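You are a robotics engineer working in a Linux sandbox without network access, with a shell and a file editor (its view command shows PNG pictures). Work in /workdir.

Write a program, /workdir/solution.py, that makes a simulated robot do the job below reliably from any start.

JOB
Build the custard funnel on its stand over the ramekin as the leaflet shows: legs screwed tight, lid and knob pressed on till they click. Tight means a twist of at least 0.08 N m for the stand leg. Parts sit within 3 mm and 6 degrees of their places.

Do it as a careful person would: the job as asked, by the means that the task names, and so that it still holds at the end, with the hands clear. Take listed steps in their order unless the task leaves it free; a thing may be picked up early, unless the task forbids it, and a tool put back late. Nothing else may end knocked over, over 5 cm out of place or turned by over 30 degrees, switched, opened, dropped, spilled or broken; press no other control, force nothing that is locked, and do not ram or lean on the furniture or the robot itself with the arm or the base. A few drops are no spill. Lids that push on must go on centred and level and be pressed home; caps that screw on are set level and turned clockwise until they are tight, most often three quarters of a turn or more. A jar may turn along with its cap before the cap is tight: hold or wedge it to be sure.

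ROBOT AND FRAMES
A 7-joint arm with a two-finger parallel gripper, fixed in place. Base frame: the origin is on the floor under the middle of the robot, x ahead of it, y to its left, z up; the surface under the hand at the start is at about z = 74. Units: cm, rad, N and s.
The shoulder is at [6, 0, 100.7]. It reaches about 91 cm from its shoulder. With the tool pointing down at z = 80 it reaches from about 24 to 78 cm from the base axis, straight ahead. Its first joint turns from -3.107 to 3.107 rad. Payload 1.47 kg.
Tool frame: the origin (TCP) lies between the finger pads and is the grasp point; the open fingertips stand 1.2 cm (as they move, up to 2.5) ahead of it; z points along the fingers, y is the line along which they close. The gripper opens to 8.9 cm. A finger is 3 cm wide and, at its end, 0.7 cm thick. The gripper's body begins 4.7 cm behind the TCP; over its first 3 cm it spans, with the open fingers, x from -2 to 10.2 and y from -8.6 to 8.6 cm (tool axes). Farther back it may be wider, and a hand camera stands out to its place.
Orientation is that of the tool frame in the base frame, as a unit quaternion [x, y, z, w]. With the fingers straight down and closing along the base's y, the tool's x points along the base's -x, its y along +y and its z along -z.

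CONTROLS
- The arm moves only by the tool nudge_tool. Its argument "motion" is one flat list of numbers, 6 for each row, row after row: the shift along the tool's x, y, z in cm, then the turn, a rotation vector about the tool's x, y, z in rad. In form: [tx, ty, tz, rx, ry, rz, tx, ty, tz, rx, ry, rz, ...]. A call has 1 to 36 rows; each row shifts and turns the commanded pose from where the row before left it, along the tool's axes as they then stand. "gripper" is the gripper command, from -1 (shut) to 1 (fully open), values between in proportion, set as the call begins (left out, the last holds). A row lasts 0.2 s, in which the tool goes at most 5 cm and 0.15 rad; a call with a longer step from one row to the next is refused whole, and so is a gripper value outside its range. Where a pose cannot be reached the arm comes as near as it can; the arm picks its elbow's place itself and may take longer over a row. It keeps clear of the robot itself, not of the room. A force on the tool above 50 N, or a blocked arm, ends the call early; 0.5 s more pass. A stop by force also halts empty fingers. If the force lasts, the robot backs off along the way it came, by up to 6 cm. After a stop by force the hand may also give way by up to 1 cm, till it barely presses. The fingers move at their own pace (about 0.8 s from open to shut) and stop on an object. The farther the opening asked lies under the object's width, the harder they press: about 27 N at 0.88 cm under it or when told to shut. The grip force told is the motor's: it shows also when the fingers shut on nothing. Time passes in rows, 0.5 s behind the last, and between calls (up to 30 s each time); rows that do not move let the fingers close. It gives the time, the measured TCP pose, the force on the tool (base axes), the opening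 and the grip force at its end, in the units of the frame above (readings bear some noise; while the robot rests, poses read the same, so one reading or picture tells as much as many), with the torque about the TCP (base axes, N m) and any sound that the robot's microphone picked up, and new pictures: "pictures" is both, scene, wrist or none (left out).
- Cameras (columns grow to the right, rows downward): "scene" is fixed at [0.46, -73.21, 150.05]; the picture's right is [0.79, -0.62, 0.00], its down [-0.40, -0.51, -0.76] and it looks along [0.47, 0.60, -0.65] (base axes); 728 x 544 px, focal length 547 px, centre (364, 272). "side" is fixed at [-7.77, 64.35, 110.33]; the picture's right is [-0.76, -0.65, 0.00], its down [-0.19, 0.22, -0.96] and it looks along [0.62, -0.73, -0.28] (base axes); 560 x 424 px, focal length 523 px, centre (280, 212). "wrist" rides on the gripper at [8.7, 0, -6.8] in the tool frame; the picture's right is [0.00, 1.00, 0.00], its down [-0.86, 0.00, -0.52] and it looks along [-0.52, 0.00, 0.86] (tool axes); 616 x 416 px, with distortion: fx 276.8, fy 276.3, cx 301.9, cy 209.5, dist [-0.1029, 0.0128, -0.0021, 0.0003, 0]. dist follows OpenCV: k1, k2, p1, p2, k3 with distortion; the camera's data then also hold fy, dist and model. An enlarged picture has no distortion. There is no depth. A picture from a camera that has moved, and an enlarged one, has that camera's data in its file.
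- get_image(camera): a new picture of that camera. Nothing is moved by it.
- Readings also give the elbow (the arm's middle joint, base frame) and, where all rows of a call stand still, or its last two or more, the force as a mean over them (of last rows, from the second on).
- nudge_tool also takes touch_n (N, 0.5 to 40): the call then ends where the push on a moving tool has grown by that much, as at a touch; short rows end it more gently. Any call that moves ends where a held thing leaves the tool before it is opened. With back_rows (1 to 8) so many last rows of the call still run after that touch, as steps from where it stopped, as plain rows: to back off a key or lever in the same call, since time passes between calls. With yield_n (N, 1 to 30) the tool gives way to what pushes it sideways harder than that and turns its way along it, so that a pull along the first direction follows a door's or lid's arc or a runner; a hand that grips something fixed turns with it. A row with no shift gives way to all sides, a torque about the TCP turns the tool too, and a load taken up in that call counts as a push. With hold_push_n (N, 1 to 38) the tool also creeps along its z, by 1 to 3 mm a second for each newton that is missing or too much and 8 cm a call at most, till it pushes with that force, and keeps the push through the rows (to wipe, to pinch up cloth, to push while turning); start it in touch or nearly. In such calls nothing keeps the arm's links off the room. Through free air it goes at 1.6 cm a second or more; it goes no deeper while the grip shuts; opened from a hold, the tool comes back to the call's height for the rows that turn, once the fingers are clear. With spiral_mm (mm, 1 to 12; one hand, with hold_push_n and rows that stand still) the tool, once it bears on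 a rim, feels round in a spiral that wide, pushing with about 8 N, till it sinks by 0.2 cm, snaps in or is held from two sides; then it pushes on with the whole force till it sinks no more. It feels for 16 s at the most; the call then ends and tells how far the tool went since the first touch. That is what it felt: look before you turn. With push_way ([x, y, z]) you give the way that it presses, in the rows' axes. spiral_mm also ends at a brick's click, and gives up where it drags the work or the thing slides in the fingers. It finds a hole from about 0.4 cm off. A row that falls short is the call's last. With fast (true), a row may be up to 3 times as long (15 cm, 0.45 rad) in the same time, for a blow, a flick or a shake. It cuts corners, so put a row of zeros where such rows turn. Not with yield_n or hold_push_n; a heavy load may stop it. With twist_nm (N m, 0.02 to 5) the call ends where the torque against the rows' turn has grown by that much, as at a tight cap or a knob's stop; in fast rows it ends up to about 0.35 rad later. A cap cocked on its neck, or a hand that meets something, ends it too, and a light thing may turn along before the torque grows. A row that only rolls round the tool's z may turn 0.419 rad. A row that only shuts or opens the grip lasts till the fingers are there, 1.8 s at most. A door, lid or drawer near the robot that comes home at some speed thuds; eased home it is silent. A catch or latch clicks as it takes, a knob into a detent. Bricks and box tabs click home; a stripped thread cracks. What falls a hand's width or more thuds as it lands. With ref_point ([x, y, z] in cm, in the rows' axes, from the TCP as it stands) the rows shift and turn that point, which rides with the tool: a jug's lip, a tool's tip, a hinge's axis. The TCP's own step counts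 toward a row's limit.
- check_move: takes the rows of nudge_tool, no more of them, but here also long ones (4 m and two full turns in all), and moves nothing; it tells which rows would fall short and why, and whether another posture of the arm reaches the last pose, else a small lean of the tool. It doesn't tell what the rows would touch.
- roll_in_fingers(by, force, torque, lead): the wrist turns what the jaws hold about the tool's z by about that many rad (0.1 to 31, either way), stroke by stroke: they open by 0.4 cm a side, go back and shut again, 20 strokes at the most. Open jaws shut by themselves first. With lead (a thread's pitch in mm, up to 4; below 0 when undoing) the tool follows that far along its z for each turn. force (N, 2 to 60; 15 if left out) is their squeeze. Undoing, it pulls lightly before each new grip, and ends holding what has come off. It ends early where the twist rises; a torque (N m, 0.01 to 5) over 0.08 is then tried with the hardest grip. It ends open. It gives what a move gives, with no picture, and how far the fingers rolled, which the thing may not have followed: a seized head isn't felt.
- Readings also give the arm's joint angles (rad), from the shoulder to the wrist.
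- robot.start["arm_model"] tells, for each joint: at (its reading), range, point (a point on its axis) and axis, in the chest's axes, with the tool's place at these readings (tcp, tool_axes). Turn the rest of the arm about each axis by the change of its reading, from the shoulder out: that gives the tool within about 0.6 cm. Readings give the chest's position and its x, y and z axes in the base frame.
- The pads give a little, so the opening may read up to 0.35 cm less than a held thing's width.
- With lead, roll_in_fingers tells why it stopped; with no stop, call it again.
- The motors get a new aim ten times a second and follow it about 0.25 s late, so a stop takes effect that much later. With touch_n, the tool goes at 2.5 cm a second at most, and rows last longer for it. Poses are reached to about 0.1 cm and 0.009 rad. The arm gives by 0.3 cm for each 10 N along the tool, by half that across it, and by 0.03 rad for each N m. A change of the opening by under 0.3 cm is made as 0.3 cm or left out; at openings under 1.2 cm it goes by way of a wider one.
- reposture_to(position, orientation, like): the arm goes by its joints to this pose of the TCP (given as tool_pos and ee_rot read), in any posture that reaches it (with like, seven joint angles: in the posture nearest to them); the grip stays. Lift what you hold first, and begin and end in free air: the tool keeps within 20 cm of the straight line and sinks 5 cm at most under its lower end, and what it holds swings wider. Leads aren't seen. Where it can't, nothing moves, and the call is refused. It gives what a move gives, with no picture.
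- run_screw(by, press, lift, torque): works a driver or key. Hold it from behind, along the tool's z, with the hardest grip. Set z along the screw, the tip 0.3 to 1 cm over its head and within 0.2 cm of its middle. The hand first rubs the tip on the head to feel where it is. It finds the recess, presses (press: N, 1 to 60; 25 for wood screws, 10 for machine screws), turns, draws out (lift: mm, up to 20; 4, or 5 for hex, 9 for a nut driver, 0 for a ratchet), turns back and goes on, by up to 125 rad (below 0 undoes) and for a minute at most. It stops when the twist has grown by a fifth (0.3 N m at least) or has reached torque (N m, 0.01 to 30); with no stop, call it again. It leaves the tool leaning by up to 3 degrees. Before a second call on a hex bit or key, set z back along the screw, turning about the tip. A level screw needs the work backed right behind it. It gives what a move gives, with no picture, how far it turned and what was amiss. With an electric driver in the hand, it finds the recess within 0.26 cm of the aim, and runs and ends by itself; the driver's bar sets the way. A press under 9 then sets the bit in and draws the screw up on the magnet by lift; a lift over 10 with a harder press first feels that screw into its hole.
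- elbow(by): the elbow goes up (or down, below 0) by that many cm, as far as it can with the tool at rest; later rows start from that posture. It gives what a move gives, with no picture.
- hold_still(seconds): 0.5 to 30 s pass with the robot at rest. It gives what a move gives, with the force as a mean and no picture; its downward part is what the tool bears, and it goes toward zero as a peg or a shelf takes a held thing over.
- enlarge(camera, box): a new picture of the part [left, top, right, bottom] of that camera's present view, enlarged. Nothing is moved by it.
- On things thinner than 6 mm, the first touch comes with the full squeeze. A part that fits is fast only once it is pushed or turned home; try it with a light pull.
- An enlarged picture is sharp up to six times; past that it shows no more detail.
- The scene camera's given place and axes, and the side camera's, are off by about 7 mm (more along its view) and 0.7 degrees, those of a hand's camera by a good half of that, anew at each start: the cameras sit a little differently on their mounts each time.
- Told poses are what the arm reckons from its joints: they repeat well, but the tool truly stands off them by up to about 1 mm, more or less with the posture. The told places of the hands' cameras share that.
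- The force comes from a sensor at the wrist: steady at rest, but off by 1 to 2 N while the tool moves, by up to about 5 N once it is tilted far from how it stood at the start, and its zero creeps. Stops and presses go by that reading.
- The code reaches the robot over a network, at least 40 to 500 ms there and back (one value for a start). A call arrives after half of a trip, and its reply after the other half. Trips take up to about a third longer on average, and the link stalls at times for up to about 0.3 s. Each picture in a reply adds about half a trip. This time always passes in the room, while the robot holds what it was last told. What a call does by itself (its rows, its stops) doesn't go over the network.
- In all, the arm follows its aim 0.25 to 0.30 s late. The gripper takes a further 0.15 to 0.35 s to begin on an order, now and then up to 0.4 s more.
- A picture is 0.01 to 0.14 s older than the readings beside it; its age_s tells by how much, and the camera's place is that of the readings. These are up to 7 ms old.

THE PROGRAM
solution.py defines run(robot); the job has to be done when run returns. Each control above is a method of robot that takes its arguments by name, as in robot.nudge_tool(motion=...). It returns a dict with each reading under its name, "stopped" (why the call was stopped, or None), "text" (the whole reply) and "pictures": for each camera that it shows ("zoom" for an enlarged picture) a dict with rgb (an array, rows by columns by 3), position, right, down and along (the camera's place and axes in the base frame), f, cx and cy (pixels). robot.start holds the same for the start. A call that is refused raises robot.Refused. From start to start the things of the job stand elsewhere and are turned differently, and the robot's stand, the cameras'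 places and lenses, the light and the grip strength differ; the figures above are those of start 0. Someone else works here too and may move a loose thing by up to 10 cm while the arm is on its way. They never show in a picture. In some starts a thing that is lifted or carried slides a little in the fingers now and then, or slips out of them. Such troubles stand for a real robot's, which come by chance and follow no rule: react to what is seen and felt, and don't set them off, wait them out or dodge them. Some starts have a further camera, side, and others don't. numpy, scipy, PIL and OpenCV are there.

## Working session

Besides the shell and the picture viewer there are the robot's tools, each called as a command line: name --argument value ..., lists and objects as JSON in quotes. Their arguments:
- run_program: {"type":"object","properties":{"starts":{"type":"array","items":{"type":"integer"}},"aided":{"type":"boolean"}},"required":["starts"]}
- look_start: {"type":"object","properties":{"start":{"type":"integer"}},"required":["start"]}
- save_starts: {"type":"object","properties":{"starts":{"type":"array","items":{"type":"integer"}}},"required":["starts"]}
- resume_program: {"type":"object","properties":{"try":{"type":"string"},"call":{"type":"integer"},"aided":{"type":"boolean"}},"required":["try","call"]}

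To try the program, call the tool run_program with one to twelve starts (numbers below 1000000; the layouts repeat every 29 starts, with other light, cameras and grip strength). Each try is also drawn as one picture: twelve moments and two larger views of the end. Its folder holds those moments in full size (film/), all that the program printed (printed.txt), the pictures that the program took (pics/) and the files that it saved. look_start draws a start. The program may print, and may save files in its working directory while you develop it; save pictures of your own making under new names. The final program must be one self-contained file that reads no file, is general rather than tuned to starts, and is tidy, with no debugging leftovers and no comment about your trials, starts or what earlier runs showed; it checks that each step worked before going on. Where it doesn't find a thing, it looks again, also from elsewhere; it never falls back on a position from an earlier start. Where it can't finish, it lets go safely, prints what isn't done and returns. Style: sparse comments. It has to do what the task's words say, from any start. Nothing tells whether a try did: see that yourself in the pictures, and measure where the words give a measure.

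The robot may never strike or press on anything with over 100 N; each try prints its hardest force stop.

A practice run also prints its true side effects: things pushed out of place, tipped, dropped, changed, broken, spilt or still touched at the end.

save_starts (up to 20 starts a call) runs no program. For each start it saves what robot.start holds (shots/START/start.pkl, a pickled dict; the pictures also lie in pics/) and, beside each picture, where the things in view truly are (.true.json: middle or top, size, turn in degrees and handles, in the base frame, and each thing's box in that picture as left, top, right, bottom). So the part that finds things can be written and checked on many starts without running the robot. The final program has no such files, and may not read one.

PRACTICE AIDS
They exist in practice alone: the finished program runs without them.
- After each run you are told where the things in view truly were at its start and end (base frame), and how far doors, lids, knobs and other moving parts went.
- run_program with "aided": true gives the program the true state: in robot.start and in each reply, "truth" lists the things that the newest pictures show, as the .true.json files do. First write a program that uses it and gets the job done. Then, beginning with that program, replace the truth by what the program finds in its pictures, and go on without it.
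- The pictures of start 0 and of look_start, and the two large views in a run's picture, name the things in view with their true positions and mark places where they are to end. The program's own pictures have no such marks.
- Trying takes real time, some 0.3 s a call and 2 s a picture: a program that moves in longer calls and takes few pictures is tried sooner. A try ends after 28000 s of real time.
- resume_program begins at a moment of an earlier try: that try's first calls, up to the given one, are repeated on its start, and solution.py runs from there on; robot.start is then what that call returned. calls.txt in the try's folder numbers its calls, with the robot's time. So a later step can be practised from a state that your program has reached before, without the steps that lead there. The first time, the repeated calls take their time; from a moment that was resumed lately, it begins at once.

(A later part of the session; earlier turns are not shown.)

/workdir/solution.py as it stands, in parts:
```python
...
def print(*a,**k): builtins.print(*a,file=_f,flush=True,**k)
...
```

View /workdir/pics/m.png

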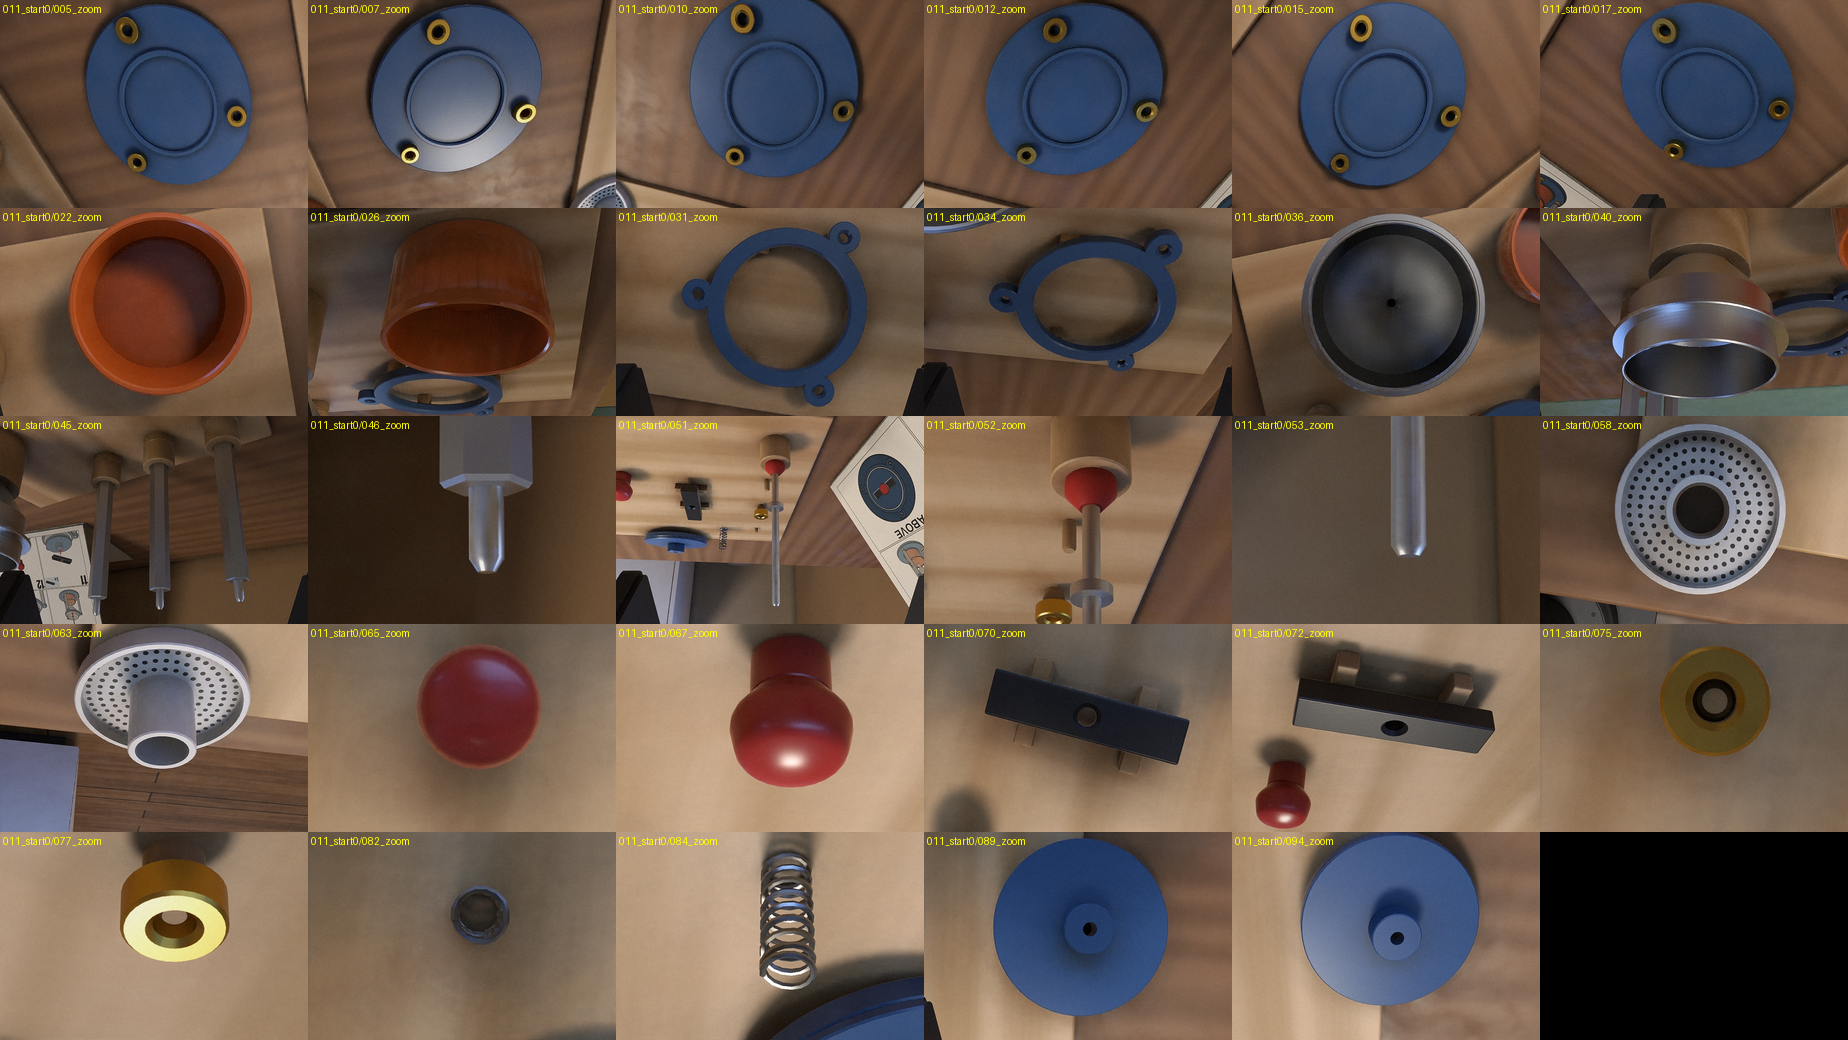

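```bash
cd /workdir && ls -la . src dev runs
```

```text
.:
total 48
drwxr-xr-x  8 agent agent 4096 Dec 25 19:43 .
drwxr-xr-x 22 root  root  4096 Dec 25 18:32 ..
drwxr-xr-x  2 agent agent 4096 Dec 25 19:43 dev
drwxr-xr-x  2 agent agent 4096 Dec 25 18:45 pics
drwxr-xr-x 14 agent agent 4096 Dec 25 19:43 runs
drwxr-xr-x 22 agent agent 4096 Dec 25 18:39 shots
-rw-r--r--  1 agent agent 6923 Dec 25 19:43 solution.py
drwxr-xr-x  2 agent agent 4096 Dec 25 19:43 src
drwxr-xr-x  3 agent agent 4096 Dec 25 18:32 start0
-rw-r--r--  1 agent agent  545 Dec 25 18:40 summ.py

dev:
total 52
drwxr-xr-x 2 agent agent 4096 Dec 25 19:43 .
drwxr-xr-x 8 agent agent 4096 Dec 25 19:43 ..
-rw-r--r-- 1 agent agent  692 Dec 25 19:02 aid1.py
-rw-r--r-- 1 agent agent 1720 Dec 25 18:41 base0.py
-rw-r--r-- 1 agent agent 4639 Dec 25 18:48 base1.py
-rw-r--r-- 1 agent agent 2224 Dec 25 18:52 cal0.py
-rw-r--r-- 1 agent agent  228 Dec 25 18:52 fix0.pkl
-rw-r--r-- 1 agent agent  228 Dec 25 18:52 fix1.pkl
-rw-r--r-- 1 agent agent  228 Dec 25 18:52 fix5.pkl
-rw-r--r-- 1 agent agent  845 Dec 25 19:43 load.py
-rw-r--r-- 1 agent agent  570 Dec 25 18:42 mont.py
-rw-r--r-- 1 agent agent 1629 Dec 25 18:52 vis0.py

runs:
total 56
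drwxr-xr-x 14 agent agent 4096 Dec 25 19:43 .
drwxr-xr-x  8 agent agent 4096 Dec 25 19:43 ..
drwxr-xr-x  4 agent agent 4096 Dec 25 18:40 002_start0
drwxr-xr-x  4 agent agent 4096 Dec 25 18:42 003_start0
drwxr-xr-x  4 agent agent 4096 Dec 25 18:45 004_start0
drwxr-xr-x  4 agent agent 4096 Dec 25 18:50 005_start0
drwxr-xr-x  4 agent agent 4096 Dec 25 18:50 005_start1
drwxr-xr-x  4 agent agent 4096 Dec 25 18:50 005_start5
drwxr-xr-x  4 agent agent 4096 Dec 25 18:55 006_start0
drwxr-xr-x  4 agent agent 4096 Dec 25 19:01 007_start0
drwxr-xr-x  4 agent agent 4096 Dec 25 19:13 008_start0
drwxr-xr-x  4 agent agent 4096 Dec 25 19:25 009_start0
drwxr-xr-x  4 agent agent 4096 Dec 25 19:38 010_start0
drwxr-xr-x  4 agent agent 4096 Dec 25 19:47 011_start0

src:
total 20
drwxr-xr-x 2 agent agent 4096 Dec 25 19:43 .
drwxr-xr-x 8 agent agent 4096 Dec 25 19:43 ..
-rw-r--r-- 1 agent agent 2211 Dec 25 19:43 10_geom.py
-rw-r--r-- 1 agent agent 7511 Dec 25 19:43 20_solids.py
```

```bash
cd /workdir && cat src/10_geom.py src/20_solids.py && cat dev/load.py dev/mont.py
```

```text
"""Builds the custard funnel on its stand, guided by the hand camera and the wrist force."""
import itertools
from functools import cached_property

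import cv2
import numpy as np
from scipy.optimize import least_squares
from scipy.spatial.transform import Rotation

PI = np.pi
EX, EY, UP = np.eye(3)
FLIP = np.diag([1., -1., -1.])
SHOULDER = np.array([6., 0., 100.7])
TABLE, BOARD = 74.0, 74.9


# ---------------------------------------------------------------- geometry

def rot(v):
    return cv2.Rodrigues(np.asarray(v, float))[0]


def rotvec(R):
    return Rotation.from_matrix(R).as_rotvec()


def rz(a):
    return rot([0, 0, a])


def wrap(a, period=2 * PI):
    return (a + period / 2) % period - period / 2


def norm(v):
    return np.linalg.norm(v, axis=-1)


def unit(v):
    return v / (norm(v)[..., None] + 1e-12)


def radial(a):
    return np.stack([np.cos(a), np.sin(a), np.zeros_like(a, float)], -1)


def bearing(v):
    return np.arctan2(v[1], v[0])


def azimuth(p):
    return bearing(p - SHOULDER)


def at_height(p, z):
    return np.array([p[0], p[1], z], float)


def swing(a, b):
    """The shortest rotation that takes direction a to direction b."""
    axis = np.cross(a, b)
    return rot(unit(axis) * np.arctan2(norm(axis), np.dot(a, b)))


def attitude(heading, lean=0.):
    """Tool axes with the camera's side toward heading and the fingers leaning that way."""
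    return rz(heading) @ rot([0, -lean, 0]) @ FLIP


class Pose:
    def __init__(self, p=(0, 0, 0), R=np.eye(3)):
        self.p, self.R = np.array(p, float), R

    def __call__(self, points):
        return np.asarray(points, float) @ self.R.T + self.p

    def __matmul__(self, other):
        return Pose(self(other.p), self.R @ other.R)

    @property
    def inv(self):
        return Pose(-self.p @ self.R, self.R.T)

    @property
    def axis(self):
        return self.R[:, 2]

    @property
    def tilt(self):
        return np.arccos(np.clip(self.R[2, 2], -1, 1))

    @property
    def yaw(self):
        return bearing(self.R[:, 0])

    def shifted(self, d):
        return Pose(self.p + d, self.R)

    def turned(self, R, about):
        return Pose(about + R @ (self.p - about), R @ self.R)


# ---------------------------------------------------------------- shapes

class Lathe:
    """A solid of revolution. Profile rows are (r, z) or, for a corner that shows no edge, (r, z, 0)."""
    CELL = 0.02

    def __init__(self, profile, colour, at=(0, 0, 0)):
        self.rz = np.array([q[:2] for q in profile], float)
        self.sharp = [len(q) == 2 for q in profile]
        self.at, self.colour = np.array(at, float), colour
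        self.step = np.roll(self.rz, -1, 0) - self.rz
        self.normal = unit(self.step[:, ::-1] * [1, -1])
        self.low = np.array([-0.2, self.rz[:, 1].min() - 0.2])
        cells = np.round((self.rz - self.low) / self.CELL).astype(np.int32)
        cells[self.rz[:, 0] == 0, 0] = 0
        grid = cv2.fillPoly(np.zeros(cells.max(0)[::-1] + 10, np.uint8), [cells], 1)
        self.grid = cv2.erode(grid, np.ones((5, 5))).astype(bool)

    def contains(self, P):
        q = P - self.at
        i = ((np.hypot(q[..., 0], q[..., 1]) - self.low[0]) / self.CELL + 0.5).astype(int)
        j = ((q[..., 2] - self.low[1]) / self.CELL + 0.5).astype(int)
        return self.grid[np.clip(j, 0, self.grid.shape[0] - 1), np.minimum(i, self.grid.shape[1] - 1)]

    def circle(self, r, z, gap):
        a = np.linspace(0, 2 * PI, max(10, int(2 * PI * r / gap)), endpoint=False)
        return a, r * radial(a) + z * UP

    def edges(self, eye, gap):
        eye = eye - self.at
        for k, (r, z) in enumerate(self.rz):
            (nr, nz), (dr, dz) = self.normal[k], self.step[k]
            if r > 0:
                a, P = self.circle(r, z, gap)
                before, after = [((n[0] * radial(a) + n[1] * UP) * (eye - P)).sum(1) > 0
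                                 for n in (self.normal[k - 1], self.normal[k])]
                keep = before | after if self.sharp[k] else before != after
                yield P[keep] + self.at, radial(a + PI / 2)[keep]
            if nr > 0.05:
                c = (r - nz * (eye[2] - z) / nr) / (norm(eye[:2]) + 1e-9)
                if abs(c) < 1:
                    n = int(np.hypot(dr, dz) / gap + 0.5)
                    s = (np.arange(n)[:, None] + 0.5) / max(n, 1)
                    for side in (-1, 1):
                        u = radial(bearing(eye) + side * np.arccos(c))
                        yield (r + s * dr) * u + (z + s * dz) * UP + self.at, np.tile(unit(dr * u + dz * UP), (n, 1))

    def faces(self, gap):
        for q, d, n in zip(self.rz, self.step, self.normal):
            count = int(norm(d) / gap + 0.7)
            for s in (np.arange(count) + 0.5) / max(count, 1):
                r, z = q + s * d
                if r > 0:
                    a, P = self.circle(r, z, gap)
                    yield P + self.at, n[0] * radial(a) + n[1] * UP


class Prism:
    """An upright prism on a convex polygon."""

    def __init__(self, corners, z0, z1, colour):
        self.corners = np.array([[x, y, 0.] for x, y in corners])
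        self.z, self.colour = (z0, z1), colour
        self.step = np.roll(self.corners, -1, 0) - self.corners
        self.normal = unit(np.cross(self.step, UP))

    def contains(self, P, margin=0.04):
        inside = (P[..., 2] > self.z[0] + margin) & (P[..., 2] < self.z[1] - margin)
        return inside & (P @ self.normal.T < (self.corners * self.normal).sum(1) - margin).all(-1)

    @staticmethod
    def line(p, d, gap):
        n = max(1, int(norm(d) / gap + 0.5))
        return p + (np.arange(n)[:, None] + 0.5) / n * d

    def edges(self, eye, gap):
        z0, z1 = self.z
        front = ((eye - self.corners) * self.normal).sum(1) > 0
        for k, (c, d) in enumerate(zip(self.corners, self.step)):
            for p, way, seen in ((c + z0 * UP, d, front[k] or eye[2] < z0), (c + z1 * UP, d, front[k] or eye[2] > z1),
                                 (c + z0 * UP, (z1 - z0) * UP, front[k] or front[k - 1])):
                if seen and norm(way) > 0:
                    P = self.line(p, way, gap)
                    yield P, np.tile(unit(way), (len(P), 1))

    def faces(self, gap):
        z0, z1 = self.z
        for c, d, n in zip(self.corners, self.step, self.normal):
            P = (self.line(c, d, gap)[:, None] + self.line(z0 * UP, (z1 - z0) * UP, gap)).reshape(-1, 3)
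            yield P, np.tile(n, (len(P), 1))
        low, high = self.corners.min(0), self.corners.max(0)
        P = (self.line(low, (high - low) * EX, gap)[:, None] + self.line(0, (high - low) * EY, gap)).reshape(-1, 3)
        for z, n in ((z0, -UP), (z1, UP)):
            yield P + z * UP, np.tile(n, (len(P), 1))


class Coil:
    """A wire helix; it hides nothing."""

    def __init__(self, radius, wire, height, turns, colour):
        self.radius, self.wire, self.height, self.turns, self.colour = radius, wire, height, turns, colour

    def contains(self, P):
        return np.zeros(P.shape[:-1], bool)

    def curve(self, gap):
        s = np.linspace(0, 1, int(2 * PI * self.radius * self.turns / gap))
        a, rise = 2 * PI * self.turns * s, self.height - 2 * self.wire
        P = self.radius * radial(a) + (self.wire + rise * s)[:, None] * UP
        return P, unit(2 * PI * self.turns * self.radius * radial(a + PI / 2) + rise * UP)

    def edges(self, eye, gap):
        P, T = self.curve(2 * gap)
        for side in (-1, 1):
            yield P + side * self.wire * unit(np.cross(T, eye - P)), T

    def faces(self, gap):
        P, _ = self.curve(gap)
        yield P, unit(P * [1, 1, 0])


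class Shape:
    """Solids in one frame: the origin lies at the bottom of the axis as the part is fitted."""

    def __init__(self, *solids):
        self.solids = solids

    @cached_property
    def cloud(self):
        return np.concatenate([P for s in self.solids for P, _ in s.edges(np.array([1e3, 0, 1e2]), 0.4)] +
                              [P for s in self.solids for P, _ in s.faces(0.5)])

    @cached_property
    def middle(self):
        return UP * (self.cloud[:, 2].min() + self.cloud[:, 2].max()) / 2

    @cached_property
    def size(self):
        return 2 * norm(self.cloud - self.middle).max()

    def hides(self, P, eye, start=0.03):
        """Which points this shape covers for that eye, all in its own frame."""
        way = unit(eye - P)
        nearest = ((self.middle - P) * way).sum(1)
        half = self.size ** 2 / 4 - norm(P + nearest[:, None] * way - self.middle) ** 2
        hit = np.flatnonzero((half > 0) & (nearest + np.sqrt(np.abs(half)) > 0))
        hidden = np.zeros(len(P), bool)
        if len(hit):
            first = np.maximum(start, nearest[hit] - np.sqrt(half[hit]))
            t = first[:, None] + np.arange(0, self.size, max(0.06, self.size / 90))
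            Q = P[hit, None] + t[..., None] * way[hit, None]
            hidden[hit] = np.any([s.contains(Q).any(1) for s in self.solids], 0)
        return hidden

    def outline(self, eye, gap):
        P, T = map(np.concatenate, zip(*[e for s in self.solids for e in s.edges(eye, gap)]))
        seen = ~self.hides(P, eye)
        return P[seen], T[seen]

    def skin(self, eye, gap):
        found = [(P, N, np.full(len(P), COLOURS.index(s.colour))) for s in self.solids for P, N in s.faces(gap)]
        P, N, colour = map(np.concatenate, zip(*found))
        front = (unit(eye - P) * N).sum(1) > 0.25
        P, colour = P[front], colour[front]
        seen = ~self.hides(P, eye)
        return P[seen], colour[seen]


def box(x0, x1, y0, y1, z0, z1, colour):
    return Prism([(x0, y0), (x1, y0), (x1, y1), (x0, y1)], z0, z1, colour)


import sys, glob, json, pickle, os
for _f in sorted(glob.glob('/workdir/src/*.py')):
    exec(compile(open(_f).read(),_f,'exec'))
np.set_printoptions(precision=3,suppress=True,linewidth=200)
from PIL import Image
def loadpic(path):
    d=json.load(open(path+'.json')); d={k:(np.array(v) if isinstance(v,list) else v) for k,v in d.items()}
    d['rgb']=np.array(Image.open(path+'.png').convert('RGB')); return d
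def montage(ims,cols,out='/workdir/pics/m.png',scale=1):
    ims=[cv2.resize(i,None,fx=scale,fy=scale,interpolation=cv2.INTER_AREA) if scale!=1 else i for i in ims]
    h=max(i.shape[0] for i in ims); w=max(i.shape[1] for i in ims); rows=(len(ims)+cols-1)//cols
    W=np.zeros((h*rows,w*cols,3),np.uint8)
    for k,i in enumerate(ims): W[k//cols*h:k//cols*h+i.shape[0],k%cols*w:k%cols*w+i.shape[1]]=i
    Image.fromarray(W).save(out)
import sys
from PIL import Image, ImageDraw
out,cols,scale=sys.argv[1],int(sys.argv[2]),float(sys.argv[3]); fs=sys.argv[4:]
ims=[Image.open(f).convert('RGB') for f in fs]
ims=[i.resize((int(i.width*scale),int(i.height*scale)),Image.LANCZOS) for i in ims]
w=max(i.width for i in ims); h=max(i.height for i in ims)
W=Image.new('RGB',(w*cols,h*((len(ims)+cols-1)//cols)))
for k,i in enumerate(ims):
    ImageDraw.Draw(i).text((3,3),'/'.join(fs[k].split('/')[-3:]).replace('/pics','').replace('.png',''),fill=(255,255,0))
    W.paste(i,((k%cols)*w,(k//cols)*h))
W.save(out)
```

```bash
cd /workdir && cat dev/base1.py dev/aid1.py dev/vis0.py dev/cal0.py; nproc; free -g
```

```text
import numpy as np, pickle, cv2, time
from scipy.spatial.transform import Rotation as Rot
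np.set_printoptions(precision=3,suppress=True,linewidth=200)
FLIP=np.diag([1.,-1.,-1.])
SH=np.array([6.,0.])
def rv(v): return Rot.from_rotvec(v).as_matrix()
def rz(a): return rv([0,0,a])
def wrap(a): return (a+np.pi)%(2*np.pi)-np.pi
def att(h,t=0.): return rz(h)@rv([0,-t,0])@FLIP
def azim(p): return np.arctan2(p[1]-SH[1],p[0]-SH[0])
def split(R):
    q=Rot.from_matrix(R@FLIP).as_quat(); h=2*np.arctan2(q[2],q[3])
    return h,Rot.from_matrix(rz(-h)@R@FLIP).as_rotvec()
CAMP=np.array([8.7,0,-6.8]); CAMA=np.array([-0.5186,0,0.855])
class Arm:
    def __init__(s,robot):
        s.r=robot; s.log=[]; s.T={}; s.take(robot.start)
    def take(s,d):
        s.d=d; s.p=np.array(d['tool_pos'],float); s.R=Rot.from_quat(d['ee_rot']).as_matrix()
        s.F=np.array(d.get('wrist_force',[0,0,0])); s.M=np.array(d.get('ft_torque',[0,0,0])); s.w=d['width']
        s.seen(d); return d
    def seen(s,d):
        new={}
        for t in d.get('truth') or []: new.setdefault(t['name'],[]).append(t)
        s.T.update(new)
    def say(s,tag=''):
        extra=[l for l in s.d['text'].split('\n') if l.split(':')[0] not in ('clock','tool_pos','ee_rot','wrist_force','ft_torque','width','grasp_force','joint angles','elbow','chest position','chest axes','joints allow a turn about the tool\'s z of')]
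        h,sw=split(s.R)
        print(tag,'t',s.d['clock'],'p',s.p,'h %.3f'%wrap(h),sw[:2],'F',s.F,'M',s.M,'w',s.w,s.d['grasp_force'],'j7',s.d['joint angles'][6],extra or '')
    def truth(s,*names):
        s.seen(s.r.get_image(camera='scene'))
        for n in names:
            for t in s.T[n]: print('   truth',n,t['centre'],'yaw',t['yaw'],'tilt',t['tilt'],t['foot_top_z'])
    def send(s,poses,**k):
        rows=[]; p,R=s.p,s.R
        for q,Q in poses:
            rows.append(np.r_[R.T@(q-p),Rot.from_matrix(R.T@Q).as_rotvec()]); p,R=q,Q
        for i in range(0,len(rows),36):
            d=s.take(s.r.nudge_tool(motion=[float(x) for x in np.ravel(rows[i:i+36])],**k))
            if d['stopped']: break
        return d
    def line(s,p,R=None,step=4.0,turn=0.13,**k):
        p=np.array(p,float); R=s.R if R is None else R
        w=Rot.from_matrix(s.R.T@R).as_rotvec()
        n=max(1,int(np.ceil(np.linalg.norm(p-s.p)/step)),int(np.ceil(np.linalg.norm(w)/turn)))
        return s.send([(s.p+(p-s.p)*i/n,s.R@rv(w*i/n)) for i in range(1,n+1)],**k)
    def arc(s,p,R,step=4.0,turn=0.13,**k):
        p=np.array(p,float)
        def enc(p,R):
            h,sw=split(R); a=azim(p)
            return np.r_[np.linalg.norm(p[:2]-SH),a,p[2],wrap(h-a),sw]
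        def dec(e): return np.array([SH[0]+e[0]*np.cos(e[1]),SH[1]+e[0]*np.sin(e[1]),e[2]]),rz(e[1]+e[3])@rv(e[4:])@FLIP
        a,b=enc(s.p,s.R),enc(p,R)
        j7=s.d['joint angles'][6]
        if abs(a[3])>2.4 and abs(j7)>2 and a[3]*j7>0: a[3]-=2*np.pi*np.sign(a[3])
        n=1
        while True:
            ps=[dec(a+(b-a)*i/n) for i in range(n+1)]
            if abs(b[3]-a[3])/n<1 and all(np.linalg.norm(u[0]-v[0])<=step and Rot.from_matrix(u[1].T@v[1]).magnitude()<=turn for u,v in zip(ps,ps[1:])): break
            n+=1
        return s.send(ps[1:],**k)
    def travel(s,p,R,z=103):
        if s.p[2]<z-0.5: s.line([s.p[0],s.p[1],z])
        s.arc([p[0],p[1],max(z,p[2])],R)
        return s.line(p,R)
    def grip(s,w,rows=1):
        return s.take(s.r.nudge_tool(motion=[0.]*6*rows,gripper=float(np.clip(w/8.9*2-1,-1,1))))
    def aim(s,target,R,dist):
        return np.array(target)-R@(CAMA*dist)-R@CAMP
    def zoom(s,P,size,tag=''):
        q=s.R.T@(np.array(P)-s.p)-CAMP
        w=s.r.start['pictures'].get('wrist') or dict(f=277,cx=305,cy=208)
        x=q[1]; z=q@CAMA; y=q@np.array([-0.855,0,-0.5186])
        k=1-0.1*(x*x+y*y)/z/z
        u,v=w['cx']+w['f']*x/z*k,w['cy']+w['f']*y/z*k
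        h=w['f']*size/2/z
        d=s.r.enlarge(camera='wrist',box=[max(0,int(u-h*1.48)),max(0,int(v-h)),min(616,int(u+h*1.48)),min(416,int(v+h))])
        s.seen(d); s.log.append(dict(tag=tag,pic=d['pictures']['zoom'],p=s.p,R=s.R,w=s.w,truth=d.get('truth')))
        return d
    def far(s,cam,P,size,tag=''):
        c=s.cams[cam]; q=np.array(P)-c['position']; z=q@c['along']
        u,v=c['cx']+c['f']*(q@c['right'])/z,c['cy']+c['f']*(q@c['down'])/z; h=c['f']*size/2/z
        H,W=c['rgb'].shape[:2]
        d=s.r.enlarge(camera=cam,box=[max(0,int(u-h*1.33)),max(0,int(v-h)),min(W,int(u+h*1.33)),min(H,int(v+h))]); s.seen(d)
    def getcams(s):
        s.cams={c:s.r.get_image(camera=c)['pictures'][c] for c in ('scene','side')}
    def save(s): pickle.dump(s.log,open('log.pkl','wb'))
import sys,builtins
_f=open('out.txt','w')
def print(*a,**k): builtins.print(*a,file=_f,flush=True,**k)
def u(a): return np.array([np.cos(a),np.sin(a),0])
def roll(a,by,dz=0,**k):
    n=int(np.ceil(abs(by)/0.4)); return a.take(a.r.nudge_tool(motion=[0,0,dz/n,0,0,by/n]*n,**k))
def screw(a):
    for i in range(7):
        by=2.65-a.d['joint angles'][6]
        roll(a,by,hold_push_n=4,twist_nm=0.1); a.say('turn')
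        if a.d['stopped']: break
        a.grip(2.6); roll(a,-5*np.pi/3); a.grip(0); a.say('regrip')
    a.grip(0,3); a.say('rest')
    a.take(a.r.nudge_tool(motion=[0,0,0,0,0,0.02]*20,hold_push_n=8,twist_nm=0.13)); a.say('tight')
    a.grip(0,3); a.say('rest')
    a.grip(2.6)
import numpy as np, cv2, pickle
from scipy.spatial.transform import Rotation as Rot
from scipy.optimize import least_squares
np.set_printoptions(precision=3,suppress=True,linewidth=200)
def rv(v): return Rot.from_rotvec(v).as_matrix()
class View:
    def __init__(s,pic,fix=np.zeros(6)):
        s.pic=pic; s.rgb=pic['rgb']
        R=np.column_stack([pic['right'],pic['down'],pic['along']]); u,_,vt=np.linalg.svd(R); s.R0=u@vt; s.C0=np.array(pic['position'],float)
        s.f=np.array([pic['f'],pic.get('fy',pic['f'])]); s.c=np.array([pic['cx'],pic['cy']])-0.5
        s.dist=np.array(pic['dist'],float) if 'dist' in pic else None
        s.setfix(fix)
    def setfix(s,fix):
        s.C=s.C0+s.R0@fix[:3]; s.R=s.R0@rv(fix[3:]); return s
    def project(s,P):
        q=(np.asarray(P,float)-s.C)@s.R; x=q[...,:2]/q[...,2:]
        if s.dist is not None:
            k1,k2,p1,p2,k3=s.dist; r=(x*x).sum(-1); a,b=x[...,0],x[...,1]
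            x=x*(1+k1*r+k2*r*r)[...,None]+np.stack([2*p1*a*b+p2*(r+2*a*a),p1*(r+2*b*b)+2*p2*a*b],-1)
        return x*s.f+s.c
    def ray(s,uv):
        x=(np.asarray(uv,float)-s.c)/s.f
        if s.dist is not None: x=cv2.undistortPoints(x.reshape(-1,1,2),np.eye(3),s.dist).reshape(x.shape)
        return np.concatenate([x,np.ones(x.shape[:-1]+(1,))],-1)@s.R.T
    def at(s,uv,z):
        d=s.ray(uv); return s.C+d*((z-s.C[2])/d[...,2:])
    def plane(s,O,ex,ey,w,h,res):
        a,b=np.meshgrid(np.arange(-w,w+1e-6,res),np.arange(-h,h+1e-6,res))
        uv=s.project(np.array(O)+a[...,None]*ex+b[...,None]*ey).astype(np.float32)
        return cv2.remap(s.rgb,uv[...,0],uv[...,1],cv2.INTER_CUBIC)
import sys; sys.path.insert(0,'dev')
from vis0 import *
from PIL import Image
def bush(v):
    a=v.rgb.astype(float); r,g,b=a[...,0],a[...,1],a[...,2]
    m=((g-b)/(r+g+b+20)>0.19)&(g>0.6*r)&(r>50)
    n,l,st,c=cv2.connectedComponentsWithStats(cv2.morphologyEx(m.astype(np.uint8),cv2.MORPH_CLOSE,np.ones((5,5))))
    out=[]
    for i in np.argsort(-st[:,4])[1:6]:
        if st[i,4]<200 or st[i,2]>90 or st[i,3]>90: continue
        out.append(v.at(st[i,:2]+st[i,2:4]/2-0.5,76.2))
    return out
def refine(v,P):
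    im=cv2.GaussianBlur(v.rgb.astype(np.float32),(0,0),0.8)
    th=np.linspace(0,2*np.pi,72,endpoint=False); U=np.stack([np.cos(th),np.sin(th),0*th],1); rr=np.arange(0.3,1.1,0.02)
    def prof(c):
        uv=v.project(c+rr[:,None,None]*U).astype(np.float32); I=cv2.remap(im,uv[...,0],uv[...,1],cv2.INTER_LINEAR)
        return np.linalg.norm(np.diff(I,axis=0),axis=2).mean(1)
    c=P.copy()
    for st in (0.04,0.02,0.01,0.004):
        g=[(np.sum(prof(c+[i*st,j*st,0])**3),i,j) for i in range(-3,4) for j in range(-3,4)]
        _,i,j=max(g); c=c+[i*st,j*st,0]
    return c,prof(c)
for s in (0,1,5):
    L=[l for l in pickle.load(open(f'runs/005_start{s}/log.pkl','rb')) if l['tag']=='foot']
    t=[t for t in L[0]['truth'] if t['name']=='stand foot'][0]
    V=[View(l['pic']) for l in L]; obs=[]; PR=[]
    for v in V:
        for P in bush(v):
            d=P[:2]-t['centre'][:2]
            if abs(np.linalg.norm(d)-6.7)>1: continue
            k=int(round((np.degrees(np.arctan2(d[1],d[0]))-t['yaw']-90)/120))
            c,pr=refine(v,P); PR.append(pr); obs.append((v,k,v.project(c)))
    def res(x):
        o=[]
        for v,k,uv in obs:
            v.setfix(x[:6]); a=x[8]+k*2*np.pi/3
            o+=list(v.at(uv,76.2)[:2]-x[6:8]-x[9]*np.array([np.cos(a),np.sin(a)]))
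        return np.r_[o,x[:3]*0.01,x[3:6]*0.5]
    r=least_squares(res,np.r_[np.zeros(6),t['centre'][:2],np.radians(t['yaw']+90),6.7],loss='soft_l1',f_scale=0.03)
    print(s,len(obs),r.x[:3],np.degrees(r.x[3:6]),r.x[6:8],np.degrees(r.x[8])-90,r.x[9],t['centre'],t['yaw'],'rms',np.std(r.fun[:-6]))
    print(np.round(r.fun[:-6]*10,1))
    print(np.round(np.mean(PR,0),0).astype(int))
    pickle.dump(r.x,open(f'dev/fix{s}.pkl','wb'))
2
               total        used        free      shared  buff/cache   available
Mem:               3           0           3           0           0           3
Swap:              0           0           0
```

```bash
cd /workdir && sed -n '/^def run/,$p' solution.py; ls runs/011_start0 runs/011_start0/pics | head -100; python3 -c "
import pickle
L=pickle.load(open('runs/011_start0/log.pkl','rb'))
for i,l in enumerate(L): print(i,l['tag'],l['p'],round(l['pic']['f']),l['w'])
for t in L[0]['truth']: print(t)
print(L[0]['pic'].keys())
"
```

```text
def run(robot):
    a=Arm(robot); T=dict(a.T)
    P=np.array(a.T['stand foot'][0]['centre']); P[2]=76.2
    az=azim(P); R=att(az,0.6); p=np.r_[SH+46*u(az)[:2],106]
    q=Rot.from_matrix(R).as_quat()
    a.line([a.p[0],a.p[1],108])
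    a.take(robot.reposture_to(position=list(p),orientation=list(q),like=[az,-0.2,0,1.9,0,0.9,0])); a.say('re'); print(a.d['joint angles'])
    for h,z,dx,dy in ((0,102,-4,9),(0,94,0,-8),(2.1,94,-5,0),(2.1,102,3,-9),(-2.1,102,-5,-6),(-2.1,94,2,7)):
        R=att(az+h); p=np.array([P[0],P[1],z])+R@[dx,dy,0]
        a.arc(p,R); a.zoom(P,17.5,'foot')
    def view(name,size,dist,lean,h,k=0,dz=0):
        C=np.array(T[name][k]['centre'])+[0,0,dz]; R=att(azim(C)+h,lean); p=a.aim(C,R,dist)
        if np.linalg.norm(p[:2]-a.p[:2])>10: a.travel(p,R,max(98,p[2]))
        else: a.arc(p,R)
        a.zoom(C,size,name); a.say(name)
    view('orange ramekin',11,22,0.5,-2); view('orange ramekin',11,22,-0.5,-2)
    view('stand ring',15,24,0.5,-2); view('stand ring',15,24,-0.2,-2)
    view('steel funnel',12,24,0.5,-2,dz=3); view('steel funnel',13,26,-0.5,-2,dz=1)
    view('stand leg',17,27,-0.6,2.2,1); a.zoom(np.array(T['stand leg'][1]['centre'])+[0,0,6.5],3.5,'legtop')
    view('plunger',17,27,-0.6,2.2); a.zoom(np.array(T['plunger'][0]['centre'])+[0,0,-4],7,'plungerlow'); a.zoom(np.array(T['plunger'][0]['centre'])+[0,0,6.5],3.5,'plungertop')
    for n,s,d in (('strainer disc',9.5,20),('plunger knob',4.5,17),('finger bar',8,17),('spring collar',3.5,17),('coil spring',4.5,17),('funnel lid',11,20)):
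        view(n,s,d,0.5,1); view(n,s,d+2,-0.4,1)
    a.save()
runs/011_start0:
calls.txt
film
film.png
log.pkl
out.txt
pics
printed.txt
solution.py

runs/011_start0/pics:
000_scene.json
000_scene.png
000_side.json
000_side.png
000_wrist.json
000_wrist.png
005_zoom.json
005_zoom.png
007_zoom.json
007_zoom.png
010_zoom.json
010_zoom.png
012_zoom.json
012_zoom.png
015_zoom.json
015_zoom.png
017_zoom.json
017_zoom.png
022_zoom.json
022_zoom.png
026_zoom.json
026_zoom.png
031_zoom.json
031_zoom.png
034_zoom.json
034_zoom.png
036_zoom.json
036_zoom.png
040_zoom.json
040_zoom.png
045_zoom.json
045_zoom.png
046_zoom.json
046_zoom.png
051_zoom.json
051_zoom.png
052_zoom.json
052_zoom.png
053_zoom.json
053_zoom.png
058_zoom.json
058_zoom.png
063_zoom.json
063_zoom.png
065_zoom.json
065_zoom.png
067_zoom.json
067_zoom.png
070_zoom.json
070_zoom.png
072_zoom.json
072_zoom.png
075_zoom.json
075_zoom.png
077_zoom.json
077_zoom.png
082_zoom.json
082_zoom.png
084_zoom.json
084_zoom.png
089_zoom.json
089_zoom.png
094_zoom.json
094_zoom.png
0 foot [ 41.75 -18.09 102.03] 638 8.87
1 foot [49.59 -2.68 93.91] 546 8.87
2 foot [ 49.27 -15.25  93.93] 494 8.87
3 foot [ 38.28 -10.1  101.92] 756 8.87
4 foot [ 55.67 -10.91 101.92] 623 8.87
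5 foot [41.39 -6.94 94.05] 584 8.87
6 orange ramekin [37.01 12.74 89.21] 817 8.87
7 orange ramekin [35.48  1.32 86.49] 811 8.87
8 stand ring [41.67 29.57 90.18] 643 8.87
9 stand ring [43.48 19.92 89.02] 643 8.87
10 steel funnel [50.19 14.6  97.66] 813 8.87
11 steel funnel [47.59 -0.13 93.11] 817 8.87
12 stand leg [44.34 32.03 93.24] 638 8.87
13 legtop [44.34 32.03 93.24] 2815 8.87
14 plunger [ 55.12 -14.05  92.85] 636 8.87
15 plungerlow [ 55.12 -14.05  92.85] 1688 8.87
16 plungertop [ 55.12 -14.05  92.85] 2808 8.87
17 strainer disc [ 27.1  -27.64  86.43] 857 8.87
18 strainer disc [ 37.63 -25.9   86.52] 942 8.87
19 plunger knob [ 37.64 -35.68  83.32] 1568 8.87
20 plunger knob [ 45.64 -34.16  84.81] 1748 8.87
21 finger bar [ 44.84 -39.31  82.85] 856 8.87
22 finger bar [ 52.98 -37.28  84.49] 976 8.87
23 spring collar [ 53.44 -41.55  82.93] 2014 8.87
24 spring collar [ 60.48 -39.25  84.23] 2205 8.87
25 coil spring [ 48.48 -49.5   83.4 ] 1554 8.87
26 coil spring [ 54.92 -48.22  84.43] 1660 8.87
27 funnel lid [ 40.78 -53.96  86.12] 742 8.87
28 funnel lid [ 47.29 -53.78  97.58] 1105 8.87
{'name': 'stand foot', 'centre': [47.8, -10.4, 75.1], 'size': [16.0, 16.0, 2.2], 'yaw': -81.0, 'tilt': 0, 'foot_top_z': [74.0, 76.2]}
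{'name': 'orange ramekin', 'centre': [36.6, 9.4, 77.3], 'size': [8.8, 8.6, 4.8], 'yaw': 161.0, 'tilt': 0, 'foot_top_z': [74.9, 79.7]}
{'name': 'stand ring', 'centre': [42.3, 26.3, 76.3], 'size': [13.7, 13.6, 0.8], 'yaw': -87.0, 'tilt': 0, 'foot_top_z': [75.9, 76.7]}
{'name': 'steel funnel', 'centre': [49.6, 11.3, 80.8], 'size': [10.4, 10.4, 11.2], 'yaw': -87.0, 'tilt': 0, 'foot_top_z': [75.2, 86.4]}
{'name': 'plunger', 'centre': [56.8, -27.5, 82.4], 'size': [1.8, 1.8, 14.9], 'yaw': -90.0, 'tilt': 0, 'foot_top_z': [75.0, 89.9]}
{'name': 'strainer disc', 'centre': [30.6, -27.1, 76.6], 'size': [8.2, 8.2, 3.5], 'yaw': 51.0, 'tilt': 0, 'foot_top_z': [74.9, 78.4]}
{'name': 'coil spring', 'centre': [51.9, -48.8, 76.5], 'size': [1.2, 1.2, 3.2], 'yaw': 110.0, 'tilt': 0, 'foot_top_z': [74.9, 78.1]}
{'name': 'spring collar', 'centre': [56.8, -40.5, 76.1], 'size': [1.8, 1.8, 0.8], 'yaw': -90.0, 'tilt': 0, 'foot_top_z': [75.7, 76.5]}
{'name': 'finger bar', 'centre': [48.3, -38.5, 76.2], 'size': [7.6, 1.8, 1.0], 'yaw': -90.0, 'tilt': 0, 'foot_top_z': [75.7, 76.7]}
{'name': 'stand leg', 'centre': [56.1, 31.9, 82.7], 'size': [1.4, 1.6, 15.4], 'yaw': -87.0, 'tilt': 0, 'foot_top_z': [75.0, 90.4]}
{'name': 'stand leg', 'centre': [56.4, 25.9, 82.7], 'size': [1.4, 1.6, 15.4], 'yaw': -87.0, 'tilt': 0, 'foot_top_z': [75.0, 90.4]}
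{'name': 'stand leg', 'centre': [56.7, 19.9, 82.7], 'size': [1.4, 1.6, 15.4], 'yaw': -87.0, 'tilt': 0, 'foot_top_z': [75.0, 90.4]}
{'name': 'funnel lid', 'centre': [44.3, -53.8, 76.1], 'size': [9.7, 9.7, 2.4], 'yaw': 7.0, 'tilt': 11, 'foot_top_z': [73.9, 78.2]}
{'name': 'plunger knob', 'centre': [41.1, -35.0, 76.4], 'size': [2.7, 2.7, 3.0], 'yaw': -78.0, 'tilt': 0, 'foot_top_z': [74.9, 77.9]}
{'name': 'funnel valve board', 'centre': [45.3, -38.5, 75.6], 'size': [30.0, 32.0, 3.3], 'yaw': -90.0, 'tilt': 0, 'foot_top_z': [74.0, 77.3]}
{'name': 'funnel leaflet', 'centre': [76.5, -15.4, 87.3], 'size': [42.0, 19.3, 26.5], 'yaw': -97.0, 'tilt': 0, 'foot_top_z': [74.0, 100.5]}
dict_keys(['position', 'right', 'down', 'along', 'f', 'cx', 'cy', 'age_s', 'rgb'])
```

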